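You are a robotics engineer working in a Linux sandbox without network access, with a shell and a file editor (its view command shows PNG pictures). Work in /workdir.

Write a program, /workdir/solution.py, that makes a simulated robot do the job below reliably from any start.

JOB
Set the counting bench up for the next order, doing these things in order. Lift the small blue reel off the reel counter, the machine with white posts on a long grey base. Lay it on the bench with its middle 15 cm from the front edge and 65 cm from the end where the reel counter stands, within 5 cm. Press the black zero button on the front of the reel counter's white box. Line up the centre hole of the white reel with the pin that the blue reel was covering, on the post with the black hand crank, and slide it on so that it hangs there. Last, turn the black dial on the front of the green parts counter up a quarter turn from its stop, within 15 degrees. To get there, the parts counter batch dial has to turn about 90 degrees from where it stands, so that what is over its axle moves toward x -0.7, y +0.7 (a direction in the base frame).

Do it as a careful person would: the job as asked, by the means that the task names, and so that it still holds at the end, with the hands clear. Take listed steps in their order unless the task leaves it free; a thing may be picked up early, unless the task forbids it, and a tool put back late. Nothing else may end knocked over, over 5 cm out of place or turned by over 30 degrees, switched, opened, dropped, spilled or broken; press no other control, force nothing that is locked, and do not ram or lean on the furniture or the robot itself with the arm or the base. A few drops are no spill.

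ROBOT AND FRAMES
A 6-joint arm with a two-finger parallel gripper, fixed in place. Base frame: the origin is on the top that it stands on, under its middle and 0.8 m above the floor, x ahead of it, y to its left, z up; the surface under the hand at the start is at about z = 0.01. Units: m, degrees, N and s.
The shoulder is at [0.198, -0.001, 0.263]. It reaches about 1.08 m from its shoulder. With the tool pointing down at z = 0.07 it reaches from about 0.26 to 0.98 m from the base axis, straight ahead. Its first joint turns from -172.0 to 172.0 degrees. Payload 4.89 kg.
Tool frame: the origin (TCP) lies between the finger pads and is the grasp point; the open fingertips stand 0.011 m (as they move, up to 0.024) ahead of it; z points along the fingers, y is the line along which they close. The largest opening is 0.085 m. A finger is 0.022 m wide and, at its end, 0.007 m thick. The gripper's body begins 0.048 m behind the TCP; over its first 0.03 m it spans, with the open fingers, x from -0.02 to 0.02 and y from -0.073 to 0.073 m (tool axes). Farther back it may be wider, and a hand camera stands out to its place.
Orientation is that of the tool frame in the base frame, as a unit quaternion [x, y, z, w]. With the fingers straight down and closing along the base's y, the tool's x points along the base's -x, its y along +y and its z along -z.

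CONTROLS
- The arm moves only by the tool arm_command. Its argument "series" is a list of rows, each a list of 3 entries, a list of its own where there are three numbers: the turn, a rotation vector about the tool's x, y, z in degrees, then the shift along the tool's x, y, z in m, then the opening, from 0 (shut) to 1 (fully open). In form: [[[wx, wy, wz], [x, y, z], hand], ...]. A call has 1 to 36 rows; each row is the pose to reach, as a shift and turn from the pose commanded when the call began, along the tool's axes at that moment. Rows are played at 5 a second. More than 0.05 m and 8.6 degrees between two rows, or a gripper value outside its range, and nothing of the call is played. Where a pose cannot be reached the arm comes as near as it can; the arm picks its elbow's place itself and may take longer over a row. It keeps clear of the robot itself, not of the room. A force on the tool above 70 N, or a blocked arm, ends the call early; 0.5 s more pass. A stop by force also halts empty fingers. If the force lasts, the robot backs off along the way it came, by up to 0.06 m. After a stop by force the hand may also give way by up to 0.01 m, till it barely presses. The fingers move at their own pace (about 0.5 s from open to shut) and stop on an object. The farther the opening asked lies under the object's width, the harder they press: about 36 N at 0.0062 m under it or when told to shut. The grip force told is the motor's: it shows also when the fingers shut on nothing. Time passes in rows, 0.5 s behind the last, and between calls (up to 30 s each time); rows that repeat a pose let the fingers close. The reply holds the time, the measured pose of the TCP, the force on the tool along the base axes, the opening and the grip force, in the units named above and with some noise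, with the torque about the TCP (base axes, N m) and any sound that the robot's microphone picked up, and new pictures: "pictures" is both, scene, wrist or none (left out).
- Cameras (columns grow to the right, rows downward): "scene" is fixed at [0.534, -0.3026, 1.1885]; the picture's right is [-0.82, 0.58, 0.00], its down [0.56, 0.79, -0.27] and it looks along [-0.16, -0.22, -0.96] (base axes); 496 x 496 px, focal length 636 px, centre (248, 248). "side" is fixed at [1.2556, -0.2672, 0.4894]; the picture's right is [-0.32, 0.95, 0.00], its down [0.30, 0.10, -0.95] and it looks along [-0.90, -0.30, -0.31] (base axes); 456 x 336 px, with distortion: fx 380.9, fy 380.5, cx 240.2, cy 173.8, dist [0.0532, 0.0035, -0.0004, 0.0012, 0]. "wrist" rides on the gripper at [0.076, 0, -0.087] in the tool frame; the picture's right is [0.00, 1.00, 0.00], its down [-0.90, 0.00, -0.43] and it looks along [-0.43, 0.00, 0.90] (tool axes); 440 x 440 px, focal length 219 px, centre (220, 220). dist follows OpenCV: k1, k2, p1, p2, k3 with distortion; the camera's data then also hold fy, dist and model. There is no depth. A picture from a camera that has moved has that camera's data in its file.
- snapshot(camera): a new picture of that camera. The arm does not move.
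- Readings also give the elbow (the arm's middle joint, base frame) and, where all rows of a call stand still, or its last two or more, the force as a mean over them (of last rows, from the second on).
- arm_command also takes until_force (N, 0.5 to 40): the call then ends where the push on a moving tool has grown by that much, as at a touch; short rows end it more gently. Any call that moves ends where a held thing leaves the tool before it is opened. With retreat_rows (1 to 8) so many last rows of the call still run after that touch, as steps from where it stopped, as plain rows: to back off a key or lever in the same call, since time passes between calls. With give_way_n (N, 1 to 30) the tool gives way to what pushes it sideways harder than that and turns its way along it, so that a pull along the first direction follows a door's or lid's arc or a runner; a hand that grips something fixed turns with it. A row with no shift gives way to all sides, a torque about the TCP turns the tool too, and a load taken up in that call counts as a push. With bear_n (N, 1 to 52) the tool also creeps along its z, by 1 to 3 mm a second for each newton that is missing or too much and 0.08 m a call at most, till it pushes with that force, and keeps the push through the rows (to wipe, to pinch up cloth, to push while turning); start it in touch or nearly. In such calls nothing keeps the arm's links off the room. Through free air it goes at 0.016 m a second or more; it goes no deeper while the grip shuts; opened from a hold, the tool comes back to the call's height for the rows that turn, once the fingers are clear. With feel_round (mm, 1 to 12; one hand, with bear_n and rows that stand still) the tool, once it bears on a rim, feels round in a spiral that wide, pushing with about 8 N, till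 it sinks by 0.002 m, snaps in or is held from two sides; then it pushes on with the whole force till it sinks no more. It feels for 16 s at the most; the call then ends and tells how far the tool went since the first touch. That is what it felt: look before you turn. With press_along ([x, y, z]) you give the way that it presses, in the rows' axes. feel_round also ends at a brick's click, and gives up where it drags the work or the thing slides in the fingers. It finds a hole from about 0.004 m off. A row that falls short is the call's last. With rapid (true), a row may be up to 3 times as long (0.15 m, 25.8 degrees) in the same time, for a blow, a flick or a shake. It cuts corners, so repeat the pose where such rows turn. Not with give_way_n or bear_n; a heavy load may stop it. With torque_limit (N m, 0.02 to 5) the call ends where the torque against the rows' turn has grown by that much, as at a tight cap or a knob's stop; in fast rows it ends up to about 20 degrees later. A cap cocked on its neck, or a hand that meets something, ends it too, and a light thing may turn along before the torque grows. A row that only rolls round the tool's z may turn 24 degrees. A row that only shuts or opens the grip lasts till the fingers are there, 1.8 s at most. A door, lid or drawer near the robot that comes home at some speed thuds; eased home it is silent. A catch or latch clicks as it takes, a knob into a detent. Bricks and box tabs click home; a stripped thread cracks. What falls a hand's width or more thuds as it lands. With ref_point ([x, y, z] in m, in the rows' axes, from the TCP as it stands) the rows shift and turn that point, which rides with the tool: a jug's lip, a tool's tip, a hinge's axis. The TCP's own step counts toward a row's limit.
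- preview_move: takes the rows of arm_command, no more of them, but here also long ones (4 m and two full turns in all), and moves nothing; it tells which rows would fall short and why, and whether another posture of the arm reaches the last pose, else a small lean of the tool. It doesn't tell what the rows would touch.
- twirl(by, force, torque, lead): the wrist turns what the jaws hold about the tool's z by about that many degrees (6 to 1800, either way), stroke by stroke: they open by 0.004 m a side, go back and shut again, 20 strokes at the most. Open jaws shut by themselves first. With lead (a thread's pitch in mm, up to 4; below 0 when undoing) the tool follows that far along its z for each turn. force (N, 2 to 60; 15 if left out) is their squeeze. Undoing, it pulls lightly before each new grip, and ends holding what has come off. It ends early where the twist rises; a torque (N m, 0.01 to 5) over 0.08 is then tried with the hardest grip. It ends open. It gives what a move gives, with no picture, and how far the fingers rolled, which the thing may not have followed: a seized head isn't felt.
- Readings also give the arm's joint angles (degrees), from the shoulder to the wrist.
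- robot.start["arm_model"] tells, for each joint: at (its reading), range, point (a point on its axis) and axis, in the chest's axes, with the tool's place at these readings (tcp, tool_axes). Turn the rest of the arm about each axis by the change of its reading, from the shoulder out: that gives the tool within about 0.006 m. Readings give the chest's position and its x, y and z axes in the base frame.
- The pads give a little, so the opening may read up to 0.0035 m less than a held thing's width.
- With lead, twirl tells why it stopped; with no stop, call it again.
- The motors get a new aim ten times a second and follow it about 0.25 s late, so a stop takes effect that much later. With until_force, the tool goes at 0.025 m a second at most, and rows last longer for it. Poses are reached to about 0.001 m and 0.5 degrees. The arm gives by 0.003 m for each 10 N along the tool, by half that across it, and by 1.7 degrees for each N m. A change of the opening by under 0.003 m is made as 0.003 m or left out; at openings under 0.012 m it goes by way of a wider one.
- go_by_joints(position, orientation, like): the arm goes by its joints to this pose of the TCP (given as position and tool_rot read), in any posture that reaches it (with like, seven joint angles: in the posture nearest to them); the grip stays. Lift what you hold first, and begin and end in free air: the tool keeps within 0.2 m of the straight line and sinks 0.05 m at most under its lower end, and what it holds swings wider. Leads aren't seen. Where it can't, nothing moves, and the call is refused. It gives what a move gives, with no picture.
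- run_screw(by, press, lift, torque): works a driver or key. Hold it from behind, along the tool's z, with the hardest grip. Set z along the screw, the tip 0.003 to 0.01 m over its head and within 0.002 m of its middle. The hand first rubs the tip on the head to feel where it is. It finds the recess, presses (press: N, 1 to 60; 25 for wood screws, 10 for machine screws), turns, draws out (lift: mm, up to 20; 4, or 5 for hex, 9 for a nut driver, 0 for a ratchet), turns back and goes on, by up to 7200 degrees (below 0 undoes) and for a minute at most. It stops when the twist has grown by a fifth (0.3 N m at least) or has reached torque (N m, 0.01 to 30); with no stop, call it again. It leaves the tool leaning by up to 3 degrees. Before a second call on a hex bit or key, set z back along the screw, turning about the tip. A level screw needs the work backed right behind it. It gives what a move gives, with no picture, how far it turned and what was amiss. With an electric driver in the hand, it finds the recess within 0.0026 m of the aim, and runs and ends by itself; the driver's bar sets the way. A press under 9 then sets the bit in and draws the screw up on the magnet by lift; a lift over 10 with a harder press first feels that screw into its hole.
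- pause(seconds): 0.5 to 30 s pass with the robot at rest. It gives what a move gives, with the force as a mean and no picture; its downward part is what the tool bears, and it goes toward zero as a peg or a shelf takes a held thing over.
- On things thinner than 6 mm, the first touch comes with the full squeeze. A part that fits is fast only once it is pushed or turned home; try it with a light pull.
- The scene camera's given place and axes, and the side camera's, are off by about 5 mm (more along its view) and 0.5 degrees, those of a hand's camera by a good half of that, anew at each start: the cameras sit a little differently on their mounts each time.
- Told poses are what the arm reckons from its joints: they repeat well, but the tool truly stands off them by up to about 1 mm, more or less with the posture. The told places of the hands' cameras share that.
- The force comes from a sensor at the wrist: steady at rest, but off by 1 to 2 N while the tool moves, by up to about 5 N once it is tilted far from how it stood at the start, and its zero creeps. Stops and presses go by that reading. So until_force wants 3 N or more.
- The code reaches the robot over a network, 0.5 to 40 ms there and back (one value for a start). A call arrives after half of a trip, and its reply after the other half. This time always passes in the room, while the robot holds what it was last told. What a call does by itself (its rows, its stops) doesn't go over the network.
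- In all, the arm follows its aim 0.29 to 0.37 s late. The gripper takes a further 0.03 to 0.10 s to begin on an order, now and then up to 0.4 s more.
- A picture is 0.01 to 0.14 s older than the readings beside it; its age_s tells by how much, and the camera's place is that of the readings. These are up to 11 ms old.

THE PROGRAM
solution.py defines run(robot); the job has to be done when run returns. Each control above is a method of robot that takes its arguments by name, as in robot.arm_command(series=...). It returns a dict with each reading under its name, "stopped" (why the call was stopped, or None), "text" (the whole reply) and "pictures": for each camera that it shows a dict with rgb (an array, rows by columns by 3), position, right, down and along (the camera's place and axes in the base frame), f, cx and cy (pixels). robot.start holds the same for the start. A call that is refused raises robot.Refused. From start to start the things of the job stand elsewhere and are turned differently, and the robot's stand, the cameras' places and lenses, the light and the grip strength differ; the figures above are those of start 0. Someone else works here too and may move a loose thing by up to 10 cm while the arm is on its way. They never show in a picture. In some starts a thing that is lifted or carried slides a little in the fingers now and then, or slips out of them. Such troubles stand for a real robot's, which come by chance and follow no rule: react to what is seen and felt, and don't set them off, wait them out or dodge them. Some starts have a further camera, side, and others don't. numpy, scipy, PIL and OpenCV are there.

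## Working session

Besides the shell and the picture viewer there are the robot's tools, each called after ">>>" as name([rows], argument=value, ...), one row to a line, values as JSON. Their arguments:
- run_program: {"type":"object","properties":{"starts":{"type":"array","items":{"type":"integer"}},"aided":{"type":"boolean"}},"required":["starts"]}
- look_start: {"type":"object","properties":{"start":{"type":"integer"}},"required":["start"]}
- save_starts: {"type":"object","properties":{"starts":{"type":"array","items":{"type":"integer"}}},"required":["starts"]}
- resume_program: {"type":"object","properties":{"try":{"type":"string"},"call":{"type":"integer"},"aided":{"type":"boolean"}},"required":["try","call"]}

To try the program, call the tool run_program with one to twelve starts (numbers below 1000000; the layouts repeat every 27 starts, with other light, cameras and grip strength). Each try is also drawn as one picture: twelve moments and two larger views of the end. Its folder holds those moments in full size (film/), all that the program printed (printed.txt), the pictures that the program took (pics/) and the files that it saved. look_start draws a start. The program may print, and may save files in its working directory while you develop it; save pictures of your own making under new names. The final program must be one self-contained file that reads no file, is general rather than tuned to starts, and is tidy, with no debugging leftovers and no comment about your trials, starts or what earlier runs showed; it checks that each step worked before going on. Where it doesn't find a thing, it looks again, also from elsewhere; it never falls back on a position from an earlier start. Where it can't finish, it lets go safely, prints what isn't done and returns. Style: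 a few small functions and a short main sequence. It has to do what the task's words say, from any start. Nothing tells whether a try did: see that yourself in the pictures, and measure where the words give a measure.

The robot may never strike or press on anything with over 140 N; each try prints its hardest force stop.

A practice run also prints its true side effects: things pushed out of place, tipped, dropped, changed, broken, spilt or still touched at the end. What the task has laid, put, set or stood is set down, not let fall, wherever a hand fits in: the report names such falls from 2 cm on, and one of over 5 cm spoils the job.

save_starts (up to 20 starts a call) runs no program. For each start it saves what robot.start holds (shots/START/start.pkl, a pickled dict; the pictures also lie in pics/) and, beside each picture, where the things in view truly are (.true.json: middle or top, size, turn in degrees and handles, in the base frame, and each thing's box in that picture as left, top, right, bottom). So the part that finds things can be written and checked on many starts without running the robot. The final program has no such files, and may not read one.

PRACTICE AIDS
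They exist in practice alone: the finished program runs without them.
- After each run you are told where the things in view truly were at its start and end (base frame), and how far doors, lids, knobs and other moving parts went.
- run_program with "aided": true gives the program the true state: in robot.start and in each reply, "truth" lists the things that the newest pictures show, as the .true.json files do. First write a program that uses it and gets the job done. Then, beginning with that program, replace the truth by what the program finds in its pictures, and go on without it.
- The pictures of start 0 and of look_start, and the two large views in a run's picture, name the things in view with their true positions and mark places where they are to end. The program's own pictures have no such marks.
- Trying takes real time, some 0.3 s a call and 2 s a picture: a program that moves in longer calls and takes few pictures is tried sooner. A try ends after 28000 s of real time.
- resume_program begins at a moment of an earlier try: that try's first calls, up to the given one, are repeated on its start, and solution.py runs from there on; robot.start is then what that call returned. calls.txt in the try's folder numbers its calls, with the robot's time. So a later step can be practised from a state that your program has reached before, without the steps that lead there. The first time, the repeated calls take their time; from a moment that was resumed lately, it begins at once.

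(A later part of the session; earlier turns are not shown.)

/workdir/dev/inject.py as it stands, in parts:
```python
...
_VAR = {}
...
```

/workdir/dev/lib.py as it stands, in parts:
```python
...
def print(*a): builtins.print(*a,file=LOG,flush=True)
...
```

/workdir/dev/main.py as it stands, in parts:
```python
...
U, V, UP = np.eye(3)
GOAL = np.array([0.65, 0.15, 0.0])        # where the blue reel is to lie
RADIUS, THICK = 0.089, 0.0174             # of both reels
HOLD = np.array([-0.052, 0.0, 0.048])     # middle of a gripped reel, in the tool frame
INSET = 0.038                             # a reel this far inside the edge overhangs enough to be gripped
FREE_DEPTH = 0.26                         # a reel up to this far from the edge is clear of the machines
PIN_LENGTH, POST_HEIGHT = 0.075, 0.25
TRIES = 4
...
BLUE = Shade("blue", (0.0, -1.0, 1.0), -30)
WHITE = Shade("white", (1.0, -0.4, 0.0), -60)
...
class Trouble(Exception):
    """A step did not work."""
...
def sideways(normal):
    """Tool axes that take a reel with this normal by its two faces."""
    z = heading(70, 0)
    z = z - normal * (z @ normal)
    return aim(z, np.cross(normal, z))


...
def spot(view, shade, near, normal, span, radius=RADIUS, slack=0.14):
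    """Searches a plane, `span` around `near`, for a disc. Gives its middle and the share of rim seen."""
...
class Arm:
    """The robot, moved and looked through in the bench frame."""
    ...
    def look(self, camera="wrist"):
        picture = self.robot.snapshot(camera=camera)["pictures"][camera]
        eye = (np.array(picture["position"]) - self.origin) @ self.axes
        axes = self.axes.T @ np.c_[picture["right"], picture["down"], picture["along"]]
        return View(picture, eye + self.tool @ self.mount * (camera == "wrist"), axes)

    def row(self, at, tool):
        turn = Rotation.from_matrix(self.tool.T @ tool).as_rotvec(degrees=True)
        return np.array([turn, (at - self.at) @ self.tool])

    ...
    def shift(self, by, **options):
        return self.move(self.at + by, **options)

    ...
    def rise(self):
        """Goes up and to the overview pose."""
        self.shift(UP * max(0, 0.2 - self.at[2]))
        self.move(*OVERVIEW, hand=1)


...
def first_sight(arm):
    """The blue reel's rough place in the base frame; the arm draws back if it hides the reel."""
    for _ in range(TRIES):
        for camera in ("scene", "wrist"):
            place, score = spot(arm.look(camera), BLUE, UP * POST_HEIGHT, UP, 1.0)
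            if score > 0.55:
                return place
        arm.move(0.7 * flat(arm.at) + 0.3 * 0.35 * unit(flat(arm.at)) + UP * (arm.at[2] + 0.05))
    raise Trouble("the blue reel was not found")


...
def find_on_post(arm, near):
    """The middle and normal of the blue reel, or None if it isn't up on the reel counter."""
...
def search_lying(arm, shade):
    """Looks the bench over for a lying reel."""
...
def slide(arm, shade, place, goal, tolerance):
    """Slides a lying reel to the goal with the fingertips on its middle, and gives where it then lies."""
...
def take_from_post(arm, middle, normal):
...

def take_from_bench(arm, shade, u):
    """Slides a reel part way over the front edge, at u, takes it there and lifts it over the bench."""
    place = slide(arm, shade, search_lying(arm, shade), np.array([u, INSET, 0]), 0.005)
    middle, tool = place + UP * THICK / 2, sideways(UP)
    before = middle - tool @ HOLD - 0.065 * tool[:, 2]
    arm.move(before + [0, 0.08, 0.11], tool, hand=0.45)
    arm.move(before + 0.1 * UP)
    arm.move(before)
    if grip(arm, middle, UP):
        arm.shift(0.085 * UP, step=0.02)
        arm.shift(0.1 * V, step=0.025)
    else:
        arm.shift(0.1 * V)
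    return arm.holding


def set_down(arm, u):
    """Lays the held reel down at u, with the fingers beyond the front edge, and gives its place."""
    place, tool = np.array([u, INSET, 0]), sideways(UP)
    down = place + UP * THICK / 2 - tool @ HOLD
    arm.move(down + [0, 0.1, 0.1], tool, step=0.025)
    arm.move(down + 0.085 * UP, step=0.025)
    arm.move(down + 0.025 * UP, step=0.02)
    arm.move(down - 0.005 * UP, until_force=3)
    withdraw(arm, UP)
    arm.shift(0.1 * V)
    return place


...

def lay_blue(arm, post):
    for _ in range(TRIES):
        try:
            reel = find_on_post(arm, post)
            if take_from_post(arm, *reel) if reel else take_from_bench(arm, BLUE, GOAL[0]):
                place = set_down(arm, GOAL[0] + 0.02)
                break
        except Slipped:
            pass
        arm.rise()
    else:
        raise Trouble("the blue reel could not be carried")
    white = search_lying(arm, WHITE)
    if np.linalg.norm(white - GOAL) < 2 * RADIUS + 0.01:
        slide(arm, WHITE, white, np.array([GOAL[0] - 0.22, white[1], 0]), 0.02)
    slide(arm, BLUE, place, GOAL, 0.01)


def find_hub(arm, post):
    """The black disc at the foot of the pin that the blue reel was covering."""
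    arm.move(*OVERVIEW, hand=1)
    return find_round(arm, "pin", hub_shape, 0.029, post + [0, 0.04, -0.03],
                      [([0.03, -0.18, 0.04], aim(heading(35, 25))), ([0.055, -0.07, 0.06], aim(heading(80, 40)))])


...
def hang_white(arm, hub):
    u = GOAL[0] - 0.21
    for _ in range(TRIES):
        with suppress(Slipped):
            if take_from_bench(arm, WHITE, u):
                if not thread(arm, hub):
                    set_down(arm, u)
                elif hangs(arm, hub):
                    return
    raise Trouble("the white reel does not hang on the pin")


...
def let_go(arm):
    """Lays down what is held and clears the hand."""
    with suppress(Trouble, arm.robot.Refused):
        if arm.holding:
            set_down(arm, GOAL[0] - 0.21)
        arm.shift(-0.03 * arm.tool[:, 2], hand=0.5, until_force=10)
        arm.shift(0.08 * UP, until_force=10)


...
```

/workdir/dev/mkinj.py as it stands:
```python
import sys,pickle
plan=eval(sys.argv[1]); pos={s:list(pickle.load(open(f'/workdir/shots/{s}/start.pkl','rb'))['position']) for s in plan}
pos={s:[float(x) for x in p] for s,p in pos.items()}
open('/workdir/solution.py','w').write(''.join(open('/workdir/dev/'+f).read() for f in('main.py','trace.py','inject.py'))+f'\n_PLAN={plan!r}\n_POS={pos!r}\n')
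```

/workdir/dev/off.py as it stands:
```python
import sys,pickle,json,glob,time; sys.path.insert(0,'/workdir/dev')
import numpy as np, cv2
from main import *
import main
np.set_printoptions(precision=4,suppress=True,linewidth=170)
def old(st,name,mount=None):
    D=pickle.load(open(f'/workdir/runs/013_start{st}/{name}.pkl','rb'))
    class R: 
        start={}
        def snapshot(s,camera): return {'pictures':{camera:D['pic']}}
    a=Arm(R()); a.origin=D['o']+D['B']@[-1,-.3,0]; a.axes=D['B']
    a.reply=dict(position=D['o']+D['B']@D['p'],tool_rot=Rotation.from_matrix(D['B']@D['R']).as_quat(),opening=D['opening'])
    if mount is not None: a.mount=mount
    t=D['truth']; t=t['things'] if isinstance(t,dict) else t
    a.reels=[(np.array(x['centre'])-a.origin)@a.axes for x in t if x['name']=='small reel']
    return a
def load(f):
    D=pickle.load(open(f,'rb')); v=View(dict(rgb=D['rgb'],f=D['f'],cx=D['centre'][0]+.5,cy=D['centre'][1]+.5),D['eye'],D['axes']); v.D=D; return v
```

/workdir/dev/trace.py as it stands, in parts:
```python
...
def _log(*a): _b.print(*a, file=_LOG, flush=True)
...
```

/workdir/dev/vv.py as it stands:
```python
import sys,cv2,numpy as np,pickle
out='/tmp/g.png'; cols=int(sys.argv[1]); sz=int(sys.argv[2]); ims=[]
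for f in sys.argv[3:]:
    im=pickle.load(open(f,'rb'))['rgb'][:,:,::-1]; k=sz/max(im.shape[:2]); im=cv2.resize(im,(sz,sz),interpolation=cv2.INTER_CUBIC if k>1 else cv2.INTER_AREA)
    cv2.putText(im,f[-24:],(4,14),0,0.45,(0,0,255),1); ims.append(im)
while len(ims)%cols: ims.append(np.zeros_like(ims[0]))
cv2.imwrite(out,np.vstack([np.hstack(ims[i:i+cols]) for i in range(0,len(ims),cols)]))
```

>>> save_starts(starts=[340,341,342,343,344,345,346,347,348,349,350,351,352,353,354,355,356,357,358,359])

```text
shots/340: start.pkl, pics/000_scene.true.json, pics/000_wrist.true.json, pics/000_side.true.json
shots/341: start.pkl, pics/000_scene.true.json, pics/000_wrist.true.json, pics/000_side.true.json
shots/342: start.pkl, pics/000_scene.true.json, pics/000_wrist.true.json, pics/000_side.true.json
shots/343: start.pkl, pics/000_scene.true.json, pics/000_wrist.true.json, pics/000_side.true.json
shots/344: start.pkl, pics/000_scene.true.json, pics/000_wrist.true.json, pics/000_side.true.json
shots/345: start.pkl, pics/000_scene.true.json, pics/000_wrist.true.json, pics/000_side.true.json
shots/346: start.pkl, pics/000_scene.true.json, pics/000_wrist.true.json, pics/000_side.true.json
shots/347: start.pkl, pics/000_scene.true.json, pics/000_wrist.true.json, pics/000_side.true.json
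shots/348: start.pkl, pics/000_scene.true.json, pics/000_wrist.true.json, pics/000_side.true.json
shots/349: start.pkl, pics/000_scene.true.json, pics/000_wrist.true.json, pics/000_side.true.json
shots/350: start.pkl, pics/000_scene.true.json, pics/000_wrist.true.json, pics/000_side.true.json
shots/351: start.pkl, pics/000_scene.true.json, pics/000_wrist.true.json, pics/000_side.true.json
shots/352: start.pkl, pics/000_scene.true.json, pics/000_wrist.true.json, pics/000_side.true.json
shots/353: start.pkl, pics/000_scene.true.json, pics/000_wrist.true.json, pics/000_side.true.json
shots/354: start.pkl, pics/000_scene.true.json, pics/000_wrist.true.json, pics/000_side.true.json
shots/355: start.pkl, pics/000_scene.true.json, pics/000_wrist.true.json, pics/000_side.true.json
shots/356: start.pkl, pics/000_scene.true.json, pics/000_wrist.true.json, pics/000_side.true.json
shots/357: start.pkl, pics/000_scene.true.json, pics/000_wrist.true.json, pics/000_side.true.json
shots/358: start.pkl, pics/000_scene.true.json, pics/000_wrist.true.json, pics/000_side.true.json
shots/359: start.pkl, pics/000_scene.true.json, pics/000_wrist.true.json, pics/000_side.true.json
```

```bash
cd /workdir && cat > dev/t7.py <<'EOF'
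from off import *
import os
S=[];other=[]
for st in sorted(int(x) for x in os.listdir('shots')):
    D=pickle.load(open(f'shots/{st}/start.pkl','rb'))
    class R:
        start=D
        def snapshot(s,camera): return D
    a=Arm(R()); T=json.load(open(glob.glob(f'shots/{st%27}/pics/*scene.true.json')[0])); T=T['things'] if isinstance(T,dict) else T
    blue=np.array(max([t['centre'] for t in T if t['name']=='small reel'],key=lambda c:c[2])); row=[]
    for cam in('scene','wrist'):
        p,sc=spot(a.look(cam),BLUE,UP*POST_HEIGHT,UP,1.0); row+=[float(sc),float(np.linalg.norm((p-blue)[:2]))]
    S.append(row)
    if row[0]<.7 or row[1]>.03 or (row[2]>.4 and row[3]>.03): print(st,np.round(row,2))
S=np.array(S); print(len(S),'max err',S[S[:,0]>.55,1].max())
EOF
python3 dev/t7.py
```

```text
12 [0.62 0.01 0.72 0.01]
24 [1.   0.01 0.42 0.73]
300 [0.57 0.02 0.39 0.02]
314 [0.7  0.03 0.48 0.02]
317 [0.98 0.   0.44 0.03]
352 [0.7  0.03 0.12 1.  ]
101 max err 0.030585127104525538
```

```bash
cd /workdir && python3 - <<'EOF'
p='dev/main.py'; s=open(p).read()
old=s[s.index('def lay_blue(arm, post):'):s.index('def find_hub(arm, post):')]
new='''def make_room(arm):
    """Slides the white reel aside if it lies where the blue one has to go."""
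    white = search_lying(arm, WHITE)
    if GOAL[0] - white[0] < 2 * RADIUS + 0.01:
        slide(arm, WHITE, white, np.array([WHITE_PICK[0], white[1], 0]), 0.02)
        arm.rise()


def lay_blue(arm, post):
    make_room(arm)
    for _ in range(TRIES):
        with suppress(Slipped):
            reel = find_on_post(arm, post)
            if take_from_post(arm, *reel) if reel else take_from_bench(arm, BLUE, BLUE_PICK):
                set_down(arm, BLUE_PICK)
                make_room(arm)
                slide(arm, BLUE, BLUE_PICK, GOAL, 0.01)
                return
        arm.rise()
    raise Trouble("the blue reel could not be carried")


'''
s=s.replace(old,new)
s=s.replace('''INSET = 0.038                             # a reel this far inside the edge overhangs enough to be gripped
''','''BLUE_PICK = np.array([0.67, 0.038, 0.0])  # here a reel overhangs the front edge enough to be gripped
WHITE_PICK = np.array([0.44, 0.038, 0.0])
''')
s=s.replace('''def take_from_bench(arm, shade, u):
    """Slides a reel part way over the front edge, at u, takes it there and lifts it over the bench."""
    place = slide(arm, shade, search_lying(arm, shade), np.array([u, INSET, 0]), 0.005)
''','''def take_from_bench(arm, shade, pick):
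    """Slides a reel part way over the front edge, takes it there and lifts it over the bench."""
    place = slide(arm, shade, search_lying(arm, shade), pick, 0.005)
''')
s=s.replace('''def set_down(arm, u):
    """Lays the held reel down at u, with the fingers beyond the front edge, and gives its place."""
    place, tool = np.array([u, INSET, 0]), sideways(UP)
''','''def set_down(arm, place):
    """Lays the held reel down, with the fingers beyond the front edge."""
    tool = sideways(UP)
''')
s=s.replace('''    arm.shift(0.1 * V)
    return place
''','''    arm.shift(0.1 * V)
''')
s=s.replace('''    u = GOAL[0] - 0.21
    for _ in range(TRIES):''','''    for _ in range(TRIES):''')
s=s.replace('take_from_bench(arm, WHITE, u)','take_from_bench(arm, WHITE, WHITE_PICK)').replace('set_down(arm, u)','set_down(arm, WHITE_PICK)').replace('set_down(arm, GOAL[0] - 0.21)','set_down(arm, WHITE_PICK)')
open(p,'w').write(s)
EOF
cat >> dev/inject.py <<'EOF'
_survey1 = survey
def survey(arm):
    r = _survey1(arm)
    if _VAR['kind'] == 'move':
        slide(arm, WHITE, search_lying(arm, WHITE), np.array([*_VAR['arg'][0], 0.]), 0.02); arm.rise(); _log('   MOVED')
    return r
_spot1 = spot
def spot(*a, **k):
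    r = _spot1(*a, **k)
    if _VAR['kind'] == 'hide' and _VAR.setdefault('n', 0) < 4:
        _VAR['n'] += 1; return r[0], 0.0
    return r
_thread1 = thread
def thread(arm, hub):
    if _VAR['kind'] == 'hub' and not _VAR['done']:
        _VAR['done'] = True; return _thread1(arm, hub + np.array(_VAR['arg'][0]) / 1000)
    return _thread1(arm, hub)
EOF
grep -n "INSET" dev/main.py; python3 dev/mkinj.py "{0:('move',(.54,.07)),1:('move',(.31,.2)),8:('hide',),5:('drop','lay_blue',3,0.3),6:('drop','thread',2,0.5),2:('hub',(0,0,18))}"
```

```text
(no output)
```

>>> run_program(starts=[0,1,8,5,6,2])

```text
start 0: the program ran to its end; ended at 194 s after 134 calls; force stops 0; side effects: none; picture: runs/024_start0/film.png
truly, at the start (base frame, m): small reel middle [0.34, -0.65, 0.244], turned -45.0 degrees; counting bench top [0.141, -0.283, 0.0], turned 135.0 degrees; reel counter zero button middle [0.515, -0.786, 0.07], slid to -0.0 (shut 0.0, open 0.004); small reel middle [0.668, -0.592, 0.009], turned 153.0 degrees; reel counter take-up spindle pin top [0.336, -0.654, 0.225], turned 135.0 degrees; parts counter batch dial middle [0.132, -0.356, 0.065], turned to -0.0 degrees (shut 0.0, open 140.0); reel counter take-up spindle middle [0.315, -0.675, 0.22], turned to -0.0 degrees (shut 0.0, open 360.0); parts counter start button middle [0.177, -0.46, 0.128], slid to -0.0 (shut 0.0, open 0.004); reel counter crank middle [0.292, -0.585, 0.087], turned to -0.0 degrees (shut 0.0, open 360.0)
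truly, at the end (base frame, m): small reel middle [0.496, -0.424, 0.009], turned -46.0 degrees; counting bench top [0.141, -0.283, 0.0], turned 135.0 degrees; reel counter zero button middle [0.515, -0.786, 0.07], slid to -0.0 (shut 0.0, open 0.004); small reel middle [0.319, -0.671, 0.218], turned 135.0 degrees; reel counter take-up spindle pin top [0.336, -0.654, 0.225], turned 135.0 degrees; parts counter batch dial middle [0.132, -0.356, 0.065], turned to 93.1 degrees (shut 0.0, open 140.0); reel counter take-up spindle middle [0.315, -0.675, 0.22], turned to 0.0 degrees (shut 0.0, open 360.0); reel counter crank middle [0.292, -0.585, 0.087], turned to 0.0 degrees (shut 0.0, open 360.0); parts counter start button middle [0.177, -0.46, 0.128], slid to -0.0 (shut 0.0, open 0.004)
truly, parts that move: reel counter zero button slides from 0 (shut) to 4 (open) mm: -0 at the start, -0 to 4 on the way, -0 at the end; parts counter batch dial turns from 0 (shut) to 140 (open) degrees: -0 at the start, -0 to 93.1 on the way, 93.1 at the end; reel counter take-up spindle turns from 0 (shut) to 360 (open) degrees: -0 at the start, -0 to -0 on the way, 0 at the end; parts counter start button slides from 0 (shut) to 4 (open) mm: -0 at the start, -0 to -0 on the way, -0 at the end; reel counter crank turns from 0 (shut) to 360 (open) degrees: -0 at the start, -0 to -0 on the way, 0 at the end; reel counter supply spindle turns from 0 (shut) to 360 (open) degrees: -0 at the start, -0 to -0 on the way, -0 at the end; parts counter power switch turns from -25 (shut) to 25 (open) degrees: -25 at the start, -25 to -25 on the way, -25 at the end
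INJECT 0 move [(0.54, 0.07)]
The bench is set up.

start 1: the program ran to its end; ended at 184 s after 125 calls; force stops 0; side effects: none; picture: runs/024_start1/film.png
truly, at the start (base frame, m): small reel middle [0.269, -0.65, 0.244], turned -45.0 degrees; counting bench top [0.071, -0.283, 0.0], turned 135.0 degrees; reel counter zero button middle [0.444, -0.786, 0.07], slid to -0.0 (shut 0.0, open 0.004); small reel middle [0.562, -0.592, 0.009], turned 127.0 degrees; reel counter take-up spindle pin top [0.266, -0.654, 0.225], turned 135.0 degrees; parts counter batch dial middle [0.061, -0.356, 0.065], turned to -0.0 degrees (shut 0.0, open 140.0); parts counter start button middle [0.106, -0.46, 0.128], slid to -0.0 (shut 0.0, open 0.004)
truly, at the end (base frame, m): small reel middle [0.429, -0.427, 0.009], turned -44.0 degrees; counting bench top [0.071, -0.283, 0.0], turned 135.0 degrees; reel counter zero button middle [0.444, -0.786, 0.07], slid to -0.0 (shut 0.0, open 0.004); small reel middle [0.247, -0.671, 0.218], turned 135.0 degrees; reel counter take-up spindle pin top [0.266, -0.654, 0.225], turned 135.0 degrees; parts counter batch dial middle [0.061, -0.356, 0.065], turned to 93.3 degrees (shut 0.0, open 140.0); reel counter take-up spindle middle [0.244, -0.675, 0.22], turned to 0.1 degrees (shut 0.0, open 360.0); reel counter crank middle [0.222, -0.585, 0.087], turned to 0.1 degrees (shut 0.0, open 360.0); parts counter start button middle [0.106, -0.46, 0.128], slid to -0.0 (shut 0.0, open 0.004)
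truly, parts that move: reel counter zero button slides from 0 (shut) to 4 (open) mm: -0 at the start, -0 to 4 on the way, -0 at the end; parts counter batch dial turns from 0 (shut) to 140 (open) degrees: -0 at the start, -0 to 93.3 on the way, 93.3 at the end; parts counter start button slides from 0 (shut) to 4 (open) mm: -0 at the start, -0 to -0 on the way, -0 at the end; reel counter crank turns from 0 (shut) to 360 (open) degrees: -0 at the start, -0 to 0.1 on the way, 0.1 at the end; reel counter take-up spindle turns from 0 (shut) to 360 (open) degrees: -0 at the start, -0 to 0.1 on the way, 0.1 at the end; reel counter supply spindle turns from 0 (shut) to 360 (open) degrees: -0 at the start, -0 to -0 on the way, -0 at the end; parts counter power switch turns from -25 (shut) to 25 (open) degrees: -25 at the start, -25 to -25 on the way, -25 at the end
INJECT 1 move [(0.31, 0.2)]
The bench is set up.

start 8: the program ran to its end; ended at 172 s after 116 calls; force stops 0; side effects: none; picture: runs/024_start8/film.png
truly, at the start (base frame, m): small reel middle [0.7, -0.219, 0.244], turned 0.0 degrees; counting bench top [0.3, -0.1, 0.0], turned 180.0 degrees; reel counter zero button middle [0.92, -0.192, 0.07], slid to -0.0 (shut 0.0, open 0.004); small reel middle [0.862, 0.001, 0.009], turned 77.0 degrees; reel counter take-up spindle pin top [0.7, -0.225, 0.225], turned 180.0 degrees; parts counter batch dial middle [0.345, -0.159, 0.065], turned to -0.0 degrees (shut 0.0, open 140.0); parts counter power switch middle [0.28, -0.157, 0.065], turned to -25.0 degrees (shut -25.0, open 25.0)
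truly, at the end (base frame, m): small reel middle [0.652, 0.052, 0.009], turned -1.0 degrees; counting bench top [0.3, -0.1, 0.0], turned 180.0 degrees; reel counter zero button middle [0.92, -0.192, 0.07], slid to -0.0 (shut 0.0, open 0.004); small reel middle [0.699, -0.25, 0.218], turned 0.0 degrees; reel counter take-up spindle pin top [0.7, -0.225, 0.225], turned 180.0 degrees; parts counter batch dial middle [0.345, -0.159, 0.065], turned to 92.8 degrees (shut 0.0, open 140.0); reel counter take-up spindle middle [0.7, -0.255, 0.22], turned to 0.0 degrees (shut 0.0, open 360.0); reel counter crank middle [0.62, -0.207, 0.087], turned to 0.0 degrees (shut 0.0, open 360.0); parts counter start button middle [0.45, -0.2, 0.128], slid to -0.0 (shut 0.0, open 0.004)
truly, parts that move: reel counter zero button slides from 0 (shut) to 4 (open) mm: -0 at the start, -0 to 4 on the way, -0 at the end; parts counter batch dial turns from 0 (shut) to 140 (open) degrees: -0 at the start, -0 to 92.8 on the way, 92.8 at the end; parts counter power switch turns from -25 (shut) to 25 (open) degrees: -25 at the start, -25 to -25 on the way, -25 at the end; reel counter take-up spindle turns from 0 (shut) to 360 (open) degrees: -0 at the start, -0 to -0 on the way, 0 at the end; reel counter crank turns from 0 (shut) to 360 (open) degrees: -0 at the start, -0 to -0 on the way, 0 at the end; parts counter start button slides from 0 (shut) to 4 (open) mm: -0 at the start, -0 to -0 on the way, -0 at the end; reel counter supply spindle turns from 0 (shut) to 360 (open) degrees: -0 at the start, -0 to -0 on the way, -0 at the end
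INJECT 8 hide []
The bench is set up.

start 5: the program ran to its end; ended at 247 s after 162 calls; force stops 0; side effects: none; picture: runs/024_start5/film.png
truly, at the start (base frame, m): small reel middle [0.269, -0.65, 0.244], turned -45.0 degrees; counting bench top [0.071, -0.283, 0.0], turned 135.0 degrees; reel counter zero button middle [0.444, -0.786, 0.07], slid to -0.0 (shut 0.0, open 0.004); small reel middle [0.564, -0.591, 0.009], turned 145.0 degrees; reel counter take-up spindle pin top [0.266, -0.654, 0.225], turned 135.0 degrees; parts counter batch dial middle [0.061, -0.356, 0.065], turned to -0.0 degrees (shut 0.0, open 140.0); parts counter start button middle [0.106, -0.46, 0.128], slid to -0.0 (shut 0.0, open 0.004); parts counter power switch middle [0.016, -0.309, 0.065], turned to -25.0 degrees (shut -25.0, open 25.0)
truly, at the end (base frame, m): 
truly, parts that move: reel counter zero button slides from 0 (shut) to 4 (open) mm: -0 at the start, -0 to -0 on the way, -0 at the end; parts counter batch dial turns from 0 (shut) to 140 (open) degrees: -0 at the start, -0 to -0 on the way, -0 at the end; parts counter start button slides from 0 (shut) to 4 (open) mm: -0 at the start, -0 to -0 on the way, -0 at the end; parts counter power switch turns from -25 (shut) to 25 (open) degrees: -25 at the start, -25 to -25 on the way, -25 at the end; reel counter crank turns from 0 (shut) to 360 (open) degrees: -0 at the start, -0 to -0 on the way, -0 at the end; reel counter take-up spindle turns from 0 (shut) to 360 (open) degrees: -0 at the start, -0 to -0 on the way, -0 at the end
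INJECT 5 drop ['lay_blue', 3, 0.3]
The bench is set up.

start 6: the program ran to its end; ended at 221 s after 144 calls; force stops 0; side effects: none; picture: runs/024_start6/film.png
truly, at the start (base frame, m): small reel middle [0.269, -0.65, 0.244], turned -45.0 degrees; counting bench top [0.071, -0.283, 0.0], turned 135.0 degrees; reel counter zero button middle [0.444, -0.786, 0.07], slid to -0.0 (shut 0.0, open 0.004); small reel middle [0.59, -0.575, 0.009], turned -18.0 degrees; reel counter take-up spindle pin top [0.266, -0.654, 0.225], turned 135.0 degrees; parts counter batch dial middle [0.061, -0.356, 0.065], turned to -0.0 degrees (shut 0.0, open 140.0); reel counter crank middle [0.222, -0.585, 0.087], turned to -0.0 degrees (shut 0.0, open 360.0)
truly, at the end (base frame, m): small reel middle [0.42, -0.417, 0.009], turned -44.0 degrees; counting bench top [0.071, -0.283, 0.0], turned 135.0 degrees; reel counter zero button middle [0.444, -0.786, 0.07], slid to -0.0 (shut 0.0, open 0.004); small reel middle [0.249, -0.672, 0.218], turned -45.0 degrees; reel counter take-up spindle pin top [0.266, -0.654, 0.225], turned 135.0 degrees; parts counter batch dial middle [0.061, -0.356, 0.065], turned to 93.8 degrees (shut 0.0, open 140.0); reel counter take-up spindle middle [0.244, -0.675, 0.22], turned to -0.2 degrees (shut 0.0, open 360.0); reel counter crank middle [0.222, -0.585, 0.087], turned to -0.2 degrees (shut 0.0, open 360.0); parts counter start button middle [0.106, -0.46, 0.128], slid to -0.0 (shut 0.0, open 0.004)
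truly, parts that move: reel counter zero button slides from 0 (shut) to 4 (open) mm: -0 at the start, -0 to 4 on the way, -0 at the end; parts counter batch dial turns from 0 (shut) to 140 (open) degrees: -0 at the start, -0 to 93.8 on the way, 93.8 at the end; reel counter crank turns from 0 (shut) to 360 (open) degrees: -0 at the start, -0.2 to -0 on the way, -0.2 at the end; parts counter start button slides from 0 (shut) to 4 (open) mm: -0 at the start, -0 to -0 on the way, -0 at the end; reel counter take-up spindle turns from 0 (shut) to 360 (open) degrees: -0 at the start, -0.2 to -0 on the way, -0.2 at the end; parts counter power switch turns from -25 (shut) to 25 (open) degrees: -25 at the start, -25 to -25 on the way, -25 at the end; reel counter supply spindle turns from 0 (shut) to 360 (open) degrees: -0 at the start, -0 to -0 on the way, -0 at the end
INJECT 6 drop ['thread', 2, 0.5]
The bench is set up.

start 2: the program ran to its end; ended at 192 s after 108 calls; force stops 0; side effects: bench part reel on the floor; picture: runs/024_start2/film.png
truly, at the start (base frame, m): small reel middle [0.269, -0.65, 0.244], turned -45.0 degrees; counting bench top [0.071, -0.283, 0.0], turned 135.0 degrees; reel counter zero button middle [0.444, -0.786, 0.07], slid to -0.0 (shut 0.0, open 0.004); small reel middle [0.523, -0.651, 0.009], turned -135.0 degrees; reel counter take-up spindle pin top [0.266, -0.654, 0.225], turned 135.0 degrees; parts counter batch dial middle [0.061, -0.356, 0.065], turned to -0.0 degrees (shut 0.0, open 140.0)
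truly, at the end (base frame, m): small reel middle [0.418, -0.419, 0.009], turned -46.0 degrees; counting bench top [0.071, -0.283, 0.0], turned 135.0 degrees; reel counter zero button middle [0.444, -0.786, 0.07], slid to -0.0 (shut 0.0, open 0.004); small reel middle [2.145, -0.764, -0.791], turned -73.0 degrees; reel counter take-up spindle pin top [0.266, -0.654, 0.225], turned 135.0 degrees; parts counter batch dial middle [0.061, -0.356, 0.065], turned to -0.0 degrees (shut 0.0, open 140.0); reel counter take-up spindle middle [0.244, -0.675, 0.22], turned to 1.9 degrees (shut 0.0, open 360.0)
truly, parts that move: reel counter zero button slides from 0 (shut) to 4 (open) mm: -0 at the start, -0 to 4 on the way, -0 at the end; parts counter batch dial turns from 0 (shut) to 140 (open) degrees: -0 at the start, -0 to -0 on the way, -0 at the end; reel counter crank turns from 0 (shut) to 360 (open) degrees: -0 at the start, -0 to 1.9 on the way, 1.9 at the end; parts counter start button slides from 0 (shut) to 4 (open) mm: -0 at the start, -0 to -0 on the way, -0 at the end; reel counter take-up spindle turns from 0 (shut) to 360 (open) degrees: -0 at the start, -0 to 1.9 on the way, 1.9 at the end; parts counter power switch turns from -25 (shut) to 25 (open) degrees: -25 at the start, -25 to -25 on the way, -25 at the end; reel counter supply spindle turns from 0 (shut) to 360 (open) degrees: -0 at the start, -0 to -0 on the way, -0 at the end
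INJECT 2 hub [(0, 0, 18)]
Stopped: the white reel was not found on the bench. Not done: hang the white reel on the pin; turn the dial; check that the blue reel is still in place.
```

```bash
cd /workdir && grep -A200 DROPPED runs/024_start5/log.txt | sed 's/ q [-0-9 ]*/ /' | grep -E "DROP|set_down|press_zero<run|thread<hang|turn_dial<run|fit hangs|best_fit find_dial|fit see" | cut -c1-135 | head -50; echo == 2; grep -A40 -m1 "\* measure_hold" runs/024_start2/log.txt | cut -c1-200 | sed 's/ q [-0-9 ]*/ /' | grep -E "thread|since|felt|feel|hangs"
```

```text
   DROPPED None 0.0
  38.9 set_down<lay_blue [0.697  0.0722 0.109 ] F [-3.4  4.   2.4] o 0.0 
   * fit see_lying<search_lying (array([0.5311, 0.2623]), np.float64(0.7))
   * fit see_lying<hover (array([0.5327, 0.26  ]), np.float64(0.425))
   * fit see_lying<hover (array([0.588 , 0.1872]), np.float64(0.075))
   * fit see_lying<search_lying (array([0.5752, 0.2618]), np.float64(0.9))
   * fit see_lying<hover (array([0.5742, 0.2613]), np.float64(0.875))
   * fit see_lying<hover (array([0.6691, 0.0391]), np.float64(0.875))
 115.9 set_down<lay_blue [0.6974 0.0723 0.1089] F [-3.6  3.9  1.2] o 0.0171 
 117.7 set_down<lay_blue [ 0.6977 -0.0273  0.0942] F [-3.8  4.1  1.9] o 0.0171 
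 119.4 set_down<lay_blue [ 0.6972 -0.0271  0.0338] F [-3.3  3.3  2.1] o 0.0171 
 121.4 set_down<lay_blue [ 0.6968 -0.0272  0.0087] F [-3.   4.   4.2] o 0.0171 stopped in row 1: the force on the tool changed by as mu
 122.6 withdraw<set_down [ 0.6968 -0.0272  0.0086] F [-3.4  3.5  2.8] o 0.038 
 124.3 withdraw<set_down [ 0.7583 -0.0493  0.0085] F [-3.7  4.   3. ] o 0.038 
 125.7 withdraw<set_down [ 0.7587 -0.0495  0.1083] F [-3.7  3.5  2.3] o 0.038 
 127.2 set_down<lay_blue [0.7583 0.0504 0.1082] F [-3.1  3.3  2.6] o 0.038 
   * fit see_lying<search_lying (array([0.4227, 0.1684]), np.float64(1.0))
   * fit see_lying<hover (array([0.6691, 0.0383]), np.float64(0.8583333333333333))
   * fit see_lying<hover (array([0.6509, 0.1491]), np.float64(0.875))
 154.4 press_zero<run [0.5871 0.202  0.2592] F [-2.8  2.8  2.5] o 0.0 
 159.3 press_zero<run [0.3767 0.3437 0.0723] F [-2.6  3.   2.9] o 0.0 
 160.6 press_zero<run [0.377  0.3587 0.072 ] F [-2.4  2.1  2.8] o 0.0 
 163.2 press_zero<run [0.3773 0.37   0.0722] F [ -1.9 -14.8   3.5] o 0.0 click 
 165.4 press_zero<run [0.376  0.3414 0.0723] F [-3.7  3.3  2.2] o 0.0 
 167.2 press_zero<run [0.4263 0.2124 0.1716] F [-3.   3.2  2.4] o 0.0 
   * fit see_lying<search_lying (array([0.4228, 0.1685]), np.float64(1.0))
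   * fit see_lying<hover (array([0.4211, 0.1682]), np.float64(0.875))
   * fit see_lying<hover (array([0.4388, 0.0385]), np.float64(0.8833333333333333))
   * fit hangs<hang_white (array([0.5882, 0.4481, 0.2167]), np.float64(0.825))
 220.8 turn_dial<run [0.8622 0.2377 0.1845] F [-2.5  1.1  1.3] o 0.0426 
   * best_fit find_dial<turn_dial (array([  0.9426,   0.3681,   0.0642, 112.6021]), np.float64(0.6208333333333333))
 225.2 turn_dial<run [0.9262 0.3057 0.0854] F [-0.6  0.2 -0.1] o 0.0426 
 227.0 turn_dial<run [0.9372 0.331  0.0714] F [-1.3 -0.2  0.3] o 0.0426 
 228.3 turn_dial<run [0.9369 0.3308 0.0713] F [-1.4  0.4  0.3] o 0.0091 
 231.3 turn_dial<run [0.9451 0.3309 0.0727] F [-9.5  0.1  1.9] o 0.0091 click 
 233.4 turn_dial<run [0.9451 0.3308 0.0727] F [-2.3  1.8  2.1] o 0.0433 
 234.5 turn_dial<run [0.9461 0.3228 0.0804] F [-1.9  1.8  1.7] o 0.0433 
 236.3 turn_dial<run [0.9381 0.3056 0.0908] F [-1.3  0.5  1.4] o 0.0433 
   * best_fit find_dial<turn_dial (array([   0.9424,    0.3673,    0.065 , -160.4142]), np.float64(0.5854166666666667))
 241.2 turn_dial<run [0.8622 0.237  0.1846] F [-1.5 -0.1  0.9] o 0.0433 
   * fit see_lying<search_lying (array([0.652, 0.15 ]), np.float64(1.0))
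== 2
   * measure_hold measure_hold<thread [-0.0568 -0.      0.0535]
 130.8 thread<thread [0.5914 0.3635 0.314 ] F [ 1.6  1.  -1.6] o 0.0168 
 132.5 thread<thread [0.5909 0.3814 0.3141] F [ 1.6  0.2 -1.5] o 0.0172 stopped in row 4: the force on the tool changed by as much as was aske  
 139.7 thread<thread [0.5915 0.3973 0.3145] F [ 1.3 -0.  -0.5] o 0.0172 stopped in row 2: it sank and bears again, or is held from two sides;   
the tool went since the first touch: [-0.0107, -0.0098, 0.0004]
 140.8 thread<thread [0.5909 0.3992 0.3145] F [ 1.3  0.1 -0.9] o 0.0172 stopped in row 2: the force on the tool changed by as much as was aske  
 143.1 thread<thread [0.5913 0.3587 0.3148] F [ 0.9  1.5 -1.4] o 0.0172 
 145.0 thread<thread [0.5712 0.2621 0.3142] F [ 0.8  1.3 -1.6] o 0.0172 
   * measure_hold measure_hold<thread [-0.0569 -0.      0.0539]
 147.2 thread<thread [0.5912 0.3636 0.3145] F [ 1.7  0.6 -1.5] o 0.0172 
 148.9 thread<thread [0.5909 0.3814 0.3149] F [ 1.3  0.4 -1.2] o 0.0172 stopped in row 4: the force on the tool changed by as much as was aske  
 166.4 thread<thread [0.5926 0.3848 0.319 ] F [ 2.5 -6.2 -2.2] o 0.0172 
the tool went since the first touch: [-0.0027, -0.0001, 0.004]
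 167.8 thread<thread [0.5923 0.3927 0.3192] F [ 1.8 -5.2 -0.8] o 0.0185 stopped in row 3: the force on the tool changed by as much as was aske  
 169.8 thread<thread [0.5921 0.3599 0.3189] F [ 1.6  1.2 -1.8] o 0.0172 
 171.7 thread<thread [0.5711 0.2624 0.3142] F [ 1.6  1.5 -1.2] o 0.0172 
   * measure_hold measure_hold<thread [-0.0579 -0.      0.0543]
 173.6 thread<thread [0.5906 0.3627 0.3166] F [ 1.3  1.1 -0.6] o 0.0 stopped in row 7: the held thing left the tool; the commanded pose is   
```

View /workdir/runs/024_start5/film.png

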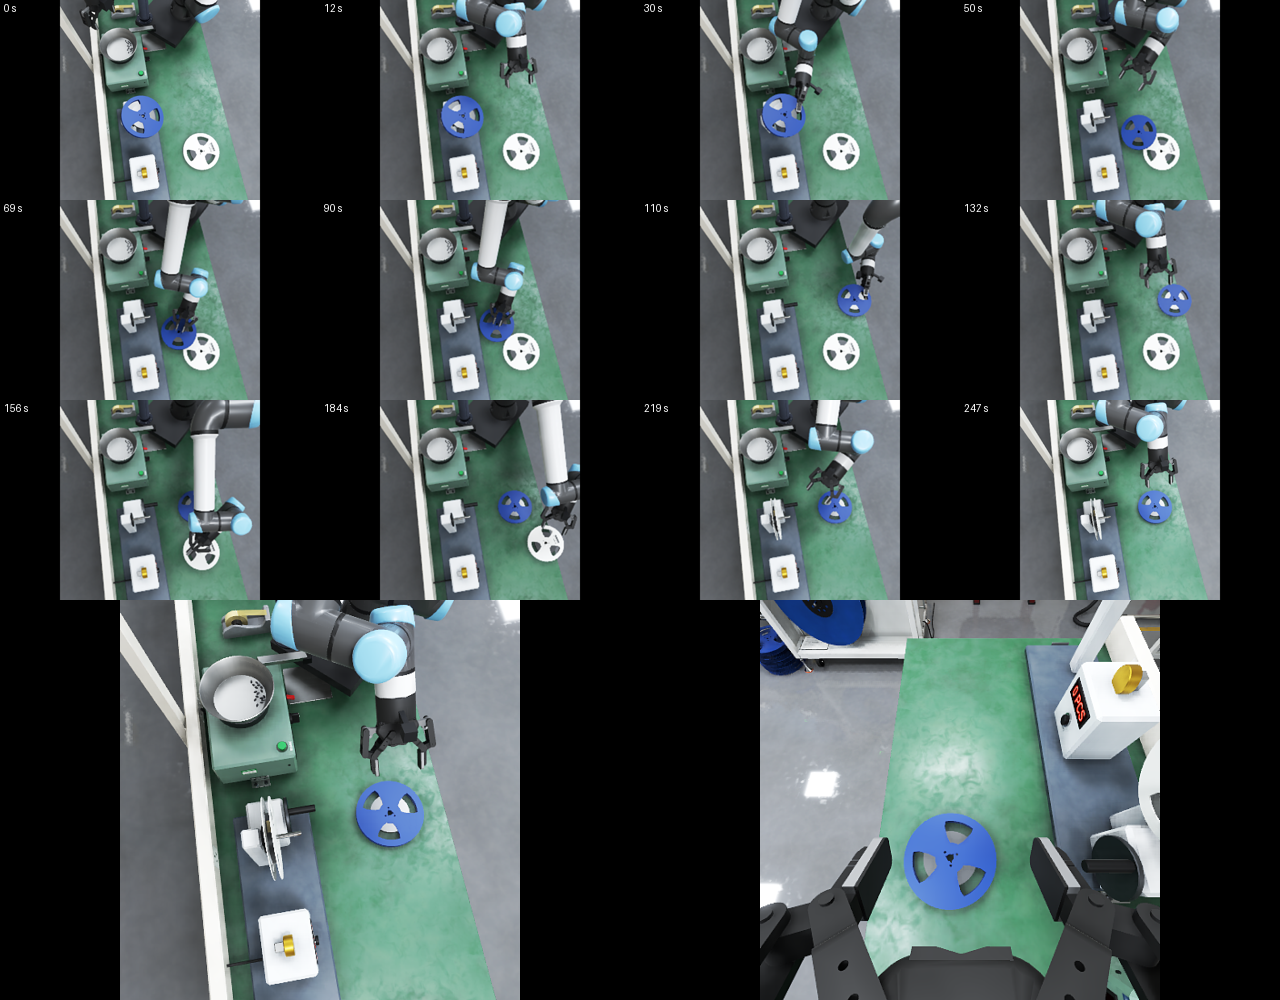

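```bash
cd /workdir && ls runs/024_start5 | grep -v pkl; grep -E "LOOK.*(find_dial|hangs|press_zero)" runs/024_start5/log.txt; python3 dev/vv.py 4 380 $(grep -E "LOOK.*(find_dial|hangs|find_round<press)" runs/024_start5/log.txt | awk '{print "runs/024_start5/"$2".pkl"}' | sed -n '2p;3p;5p;7p')
```

```text
calls.txt
film
film.png
log.txt
pics
printed.txt
solution.py
   LOOK v25 find_round<press_zero
   LOOK v26 find_round<press_zero
   LOOK v31 hangs<hang_white
   LOOK v32 find_dial<turn_dial
   LOOK v33 find_dial<turn_dial
   LOOK v34 find_dial<turn_dial
   LOOK v35 find_dial<turn_dial
```

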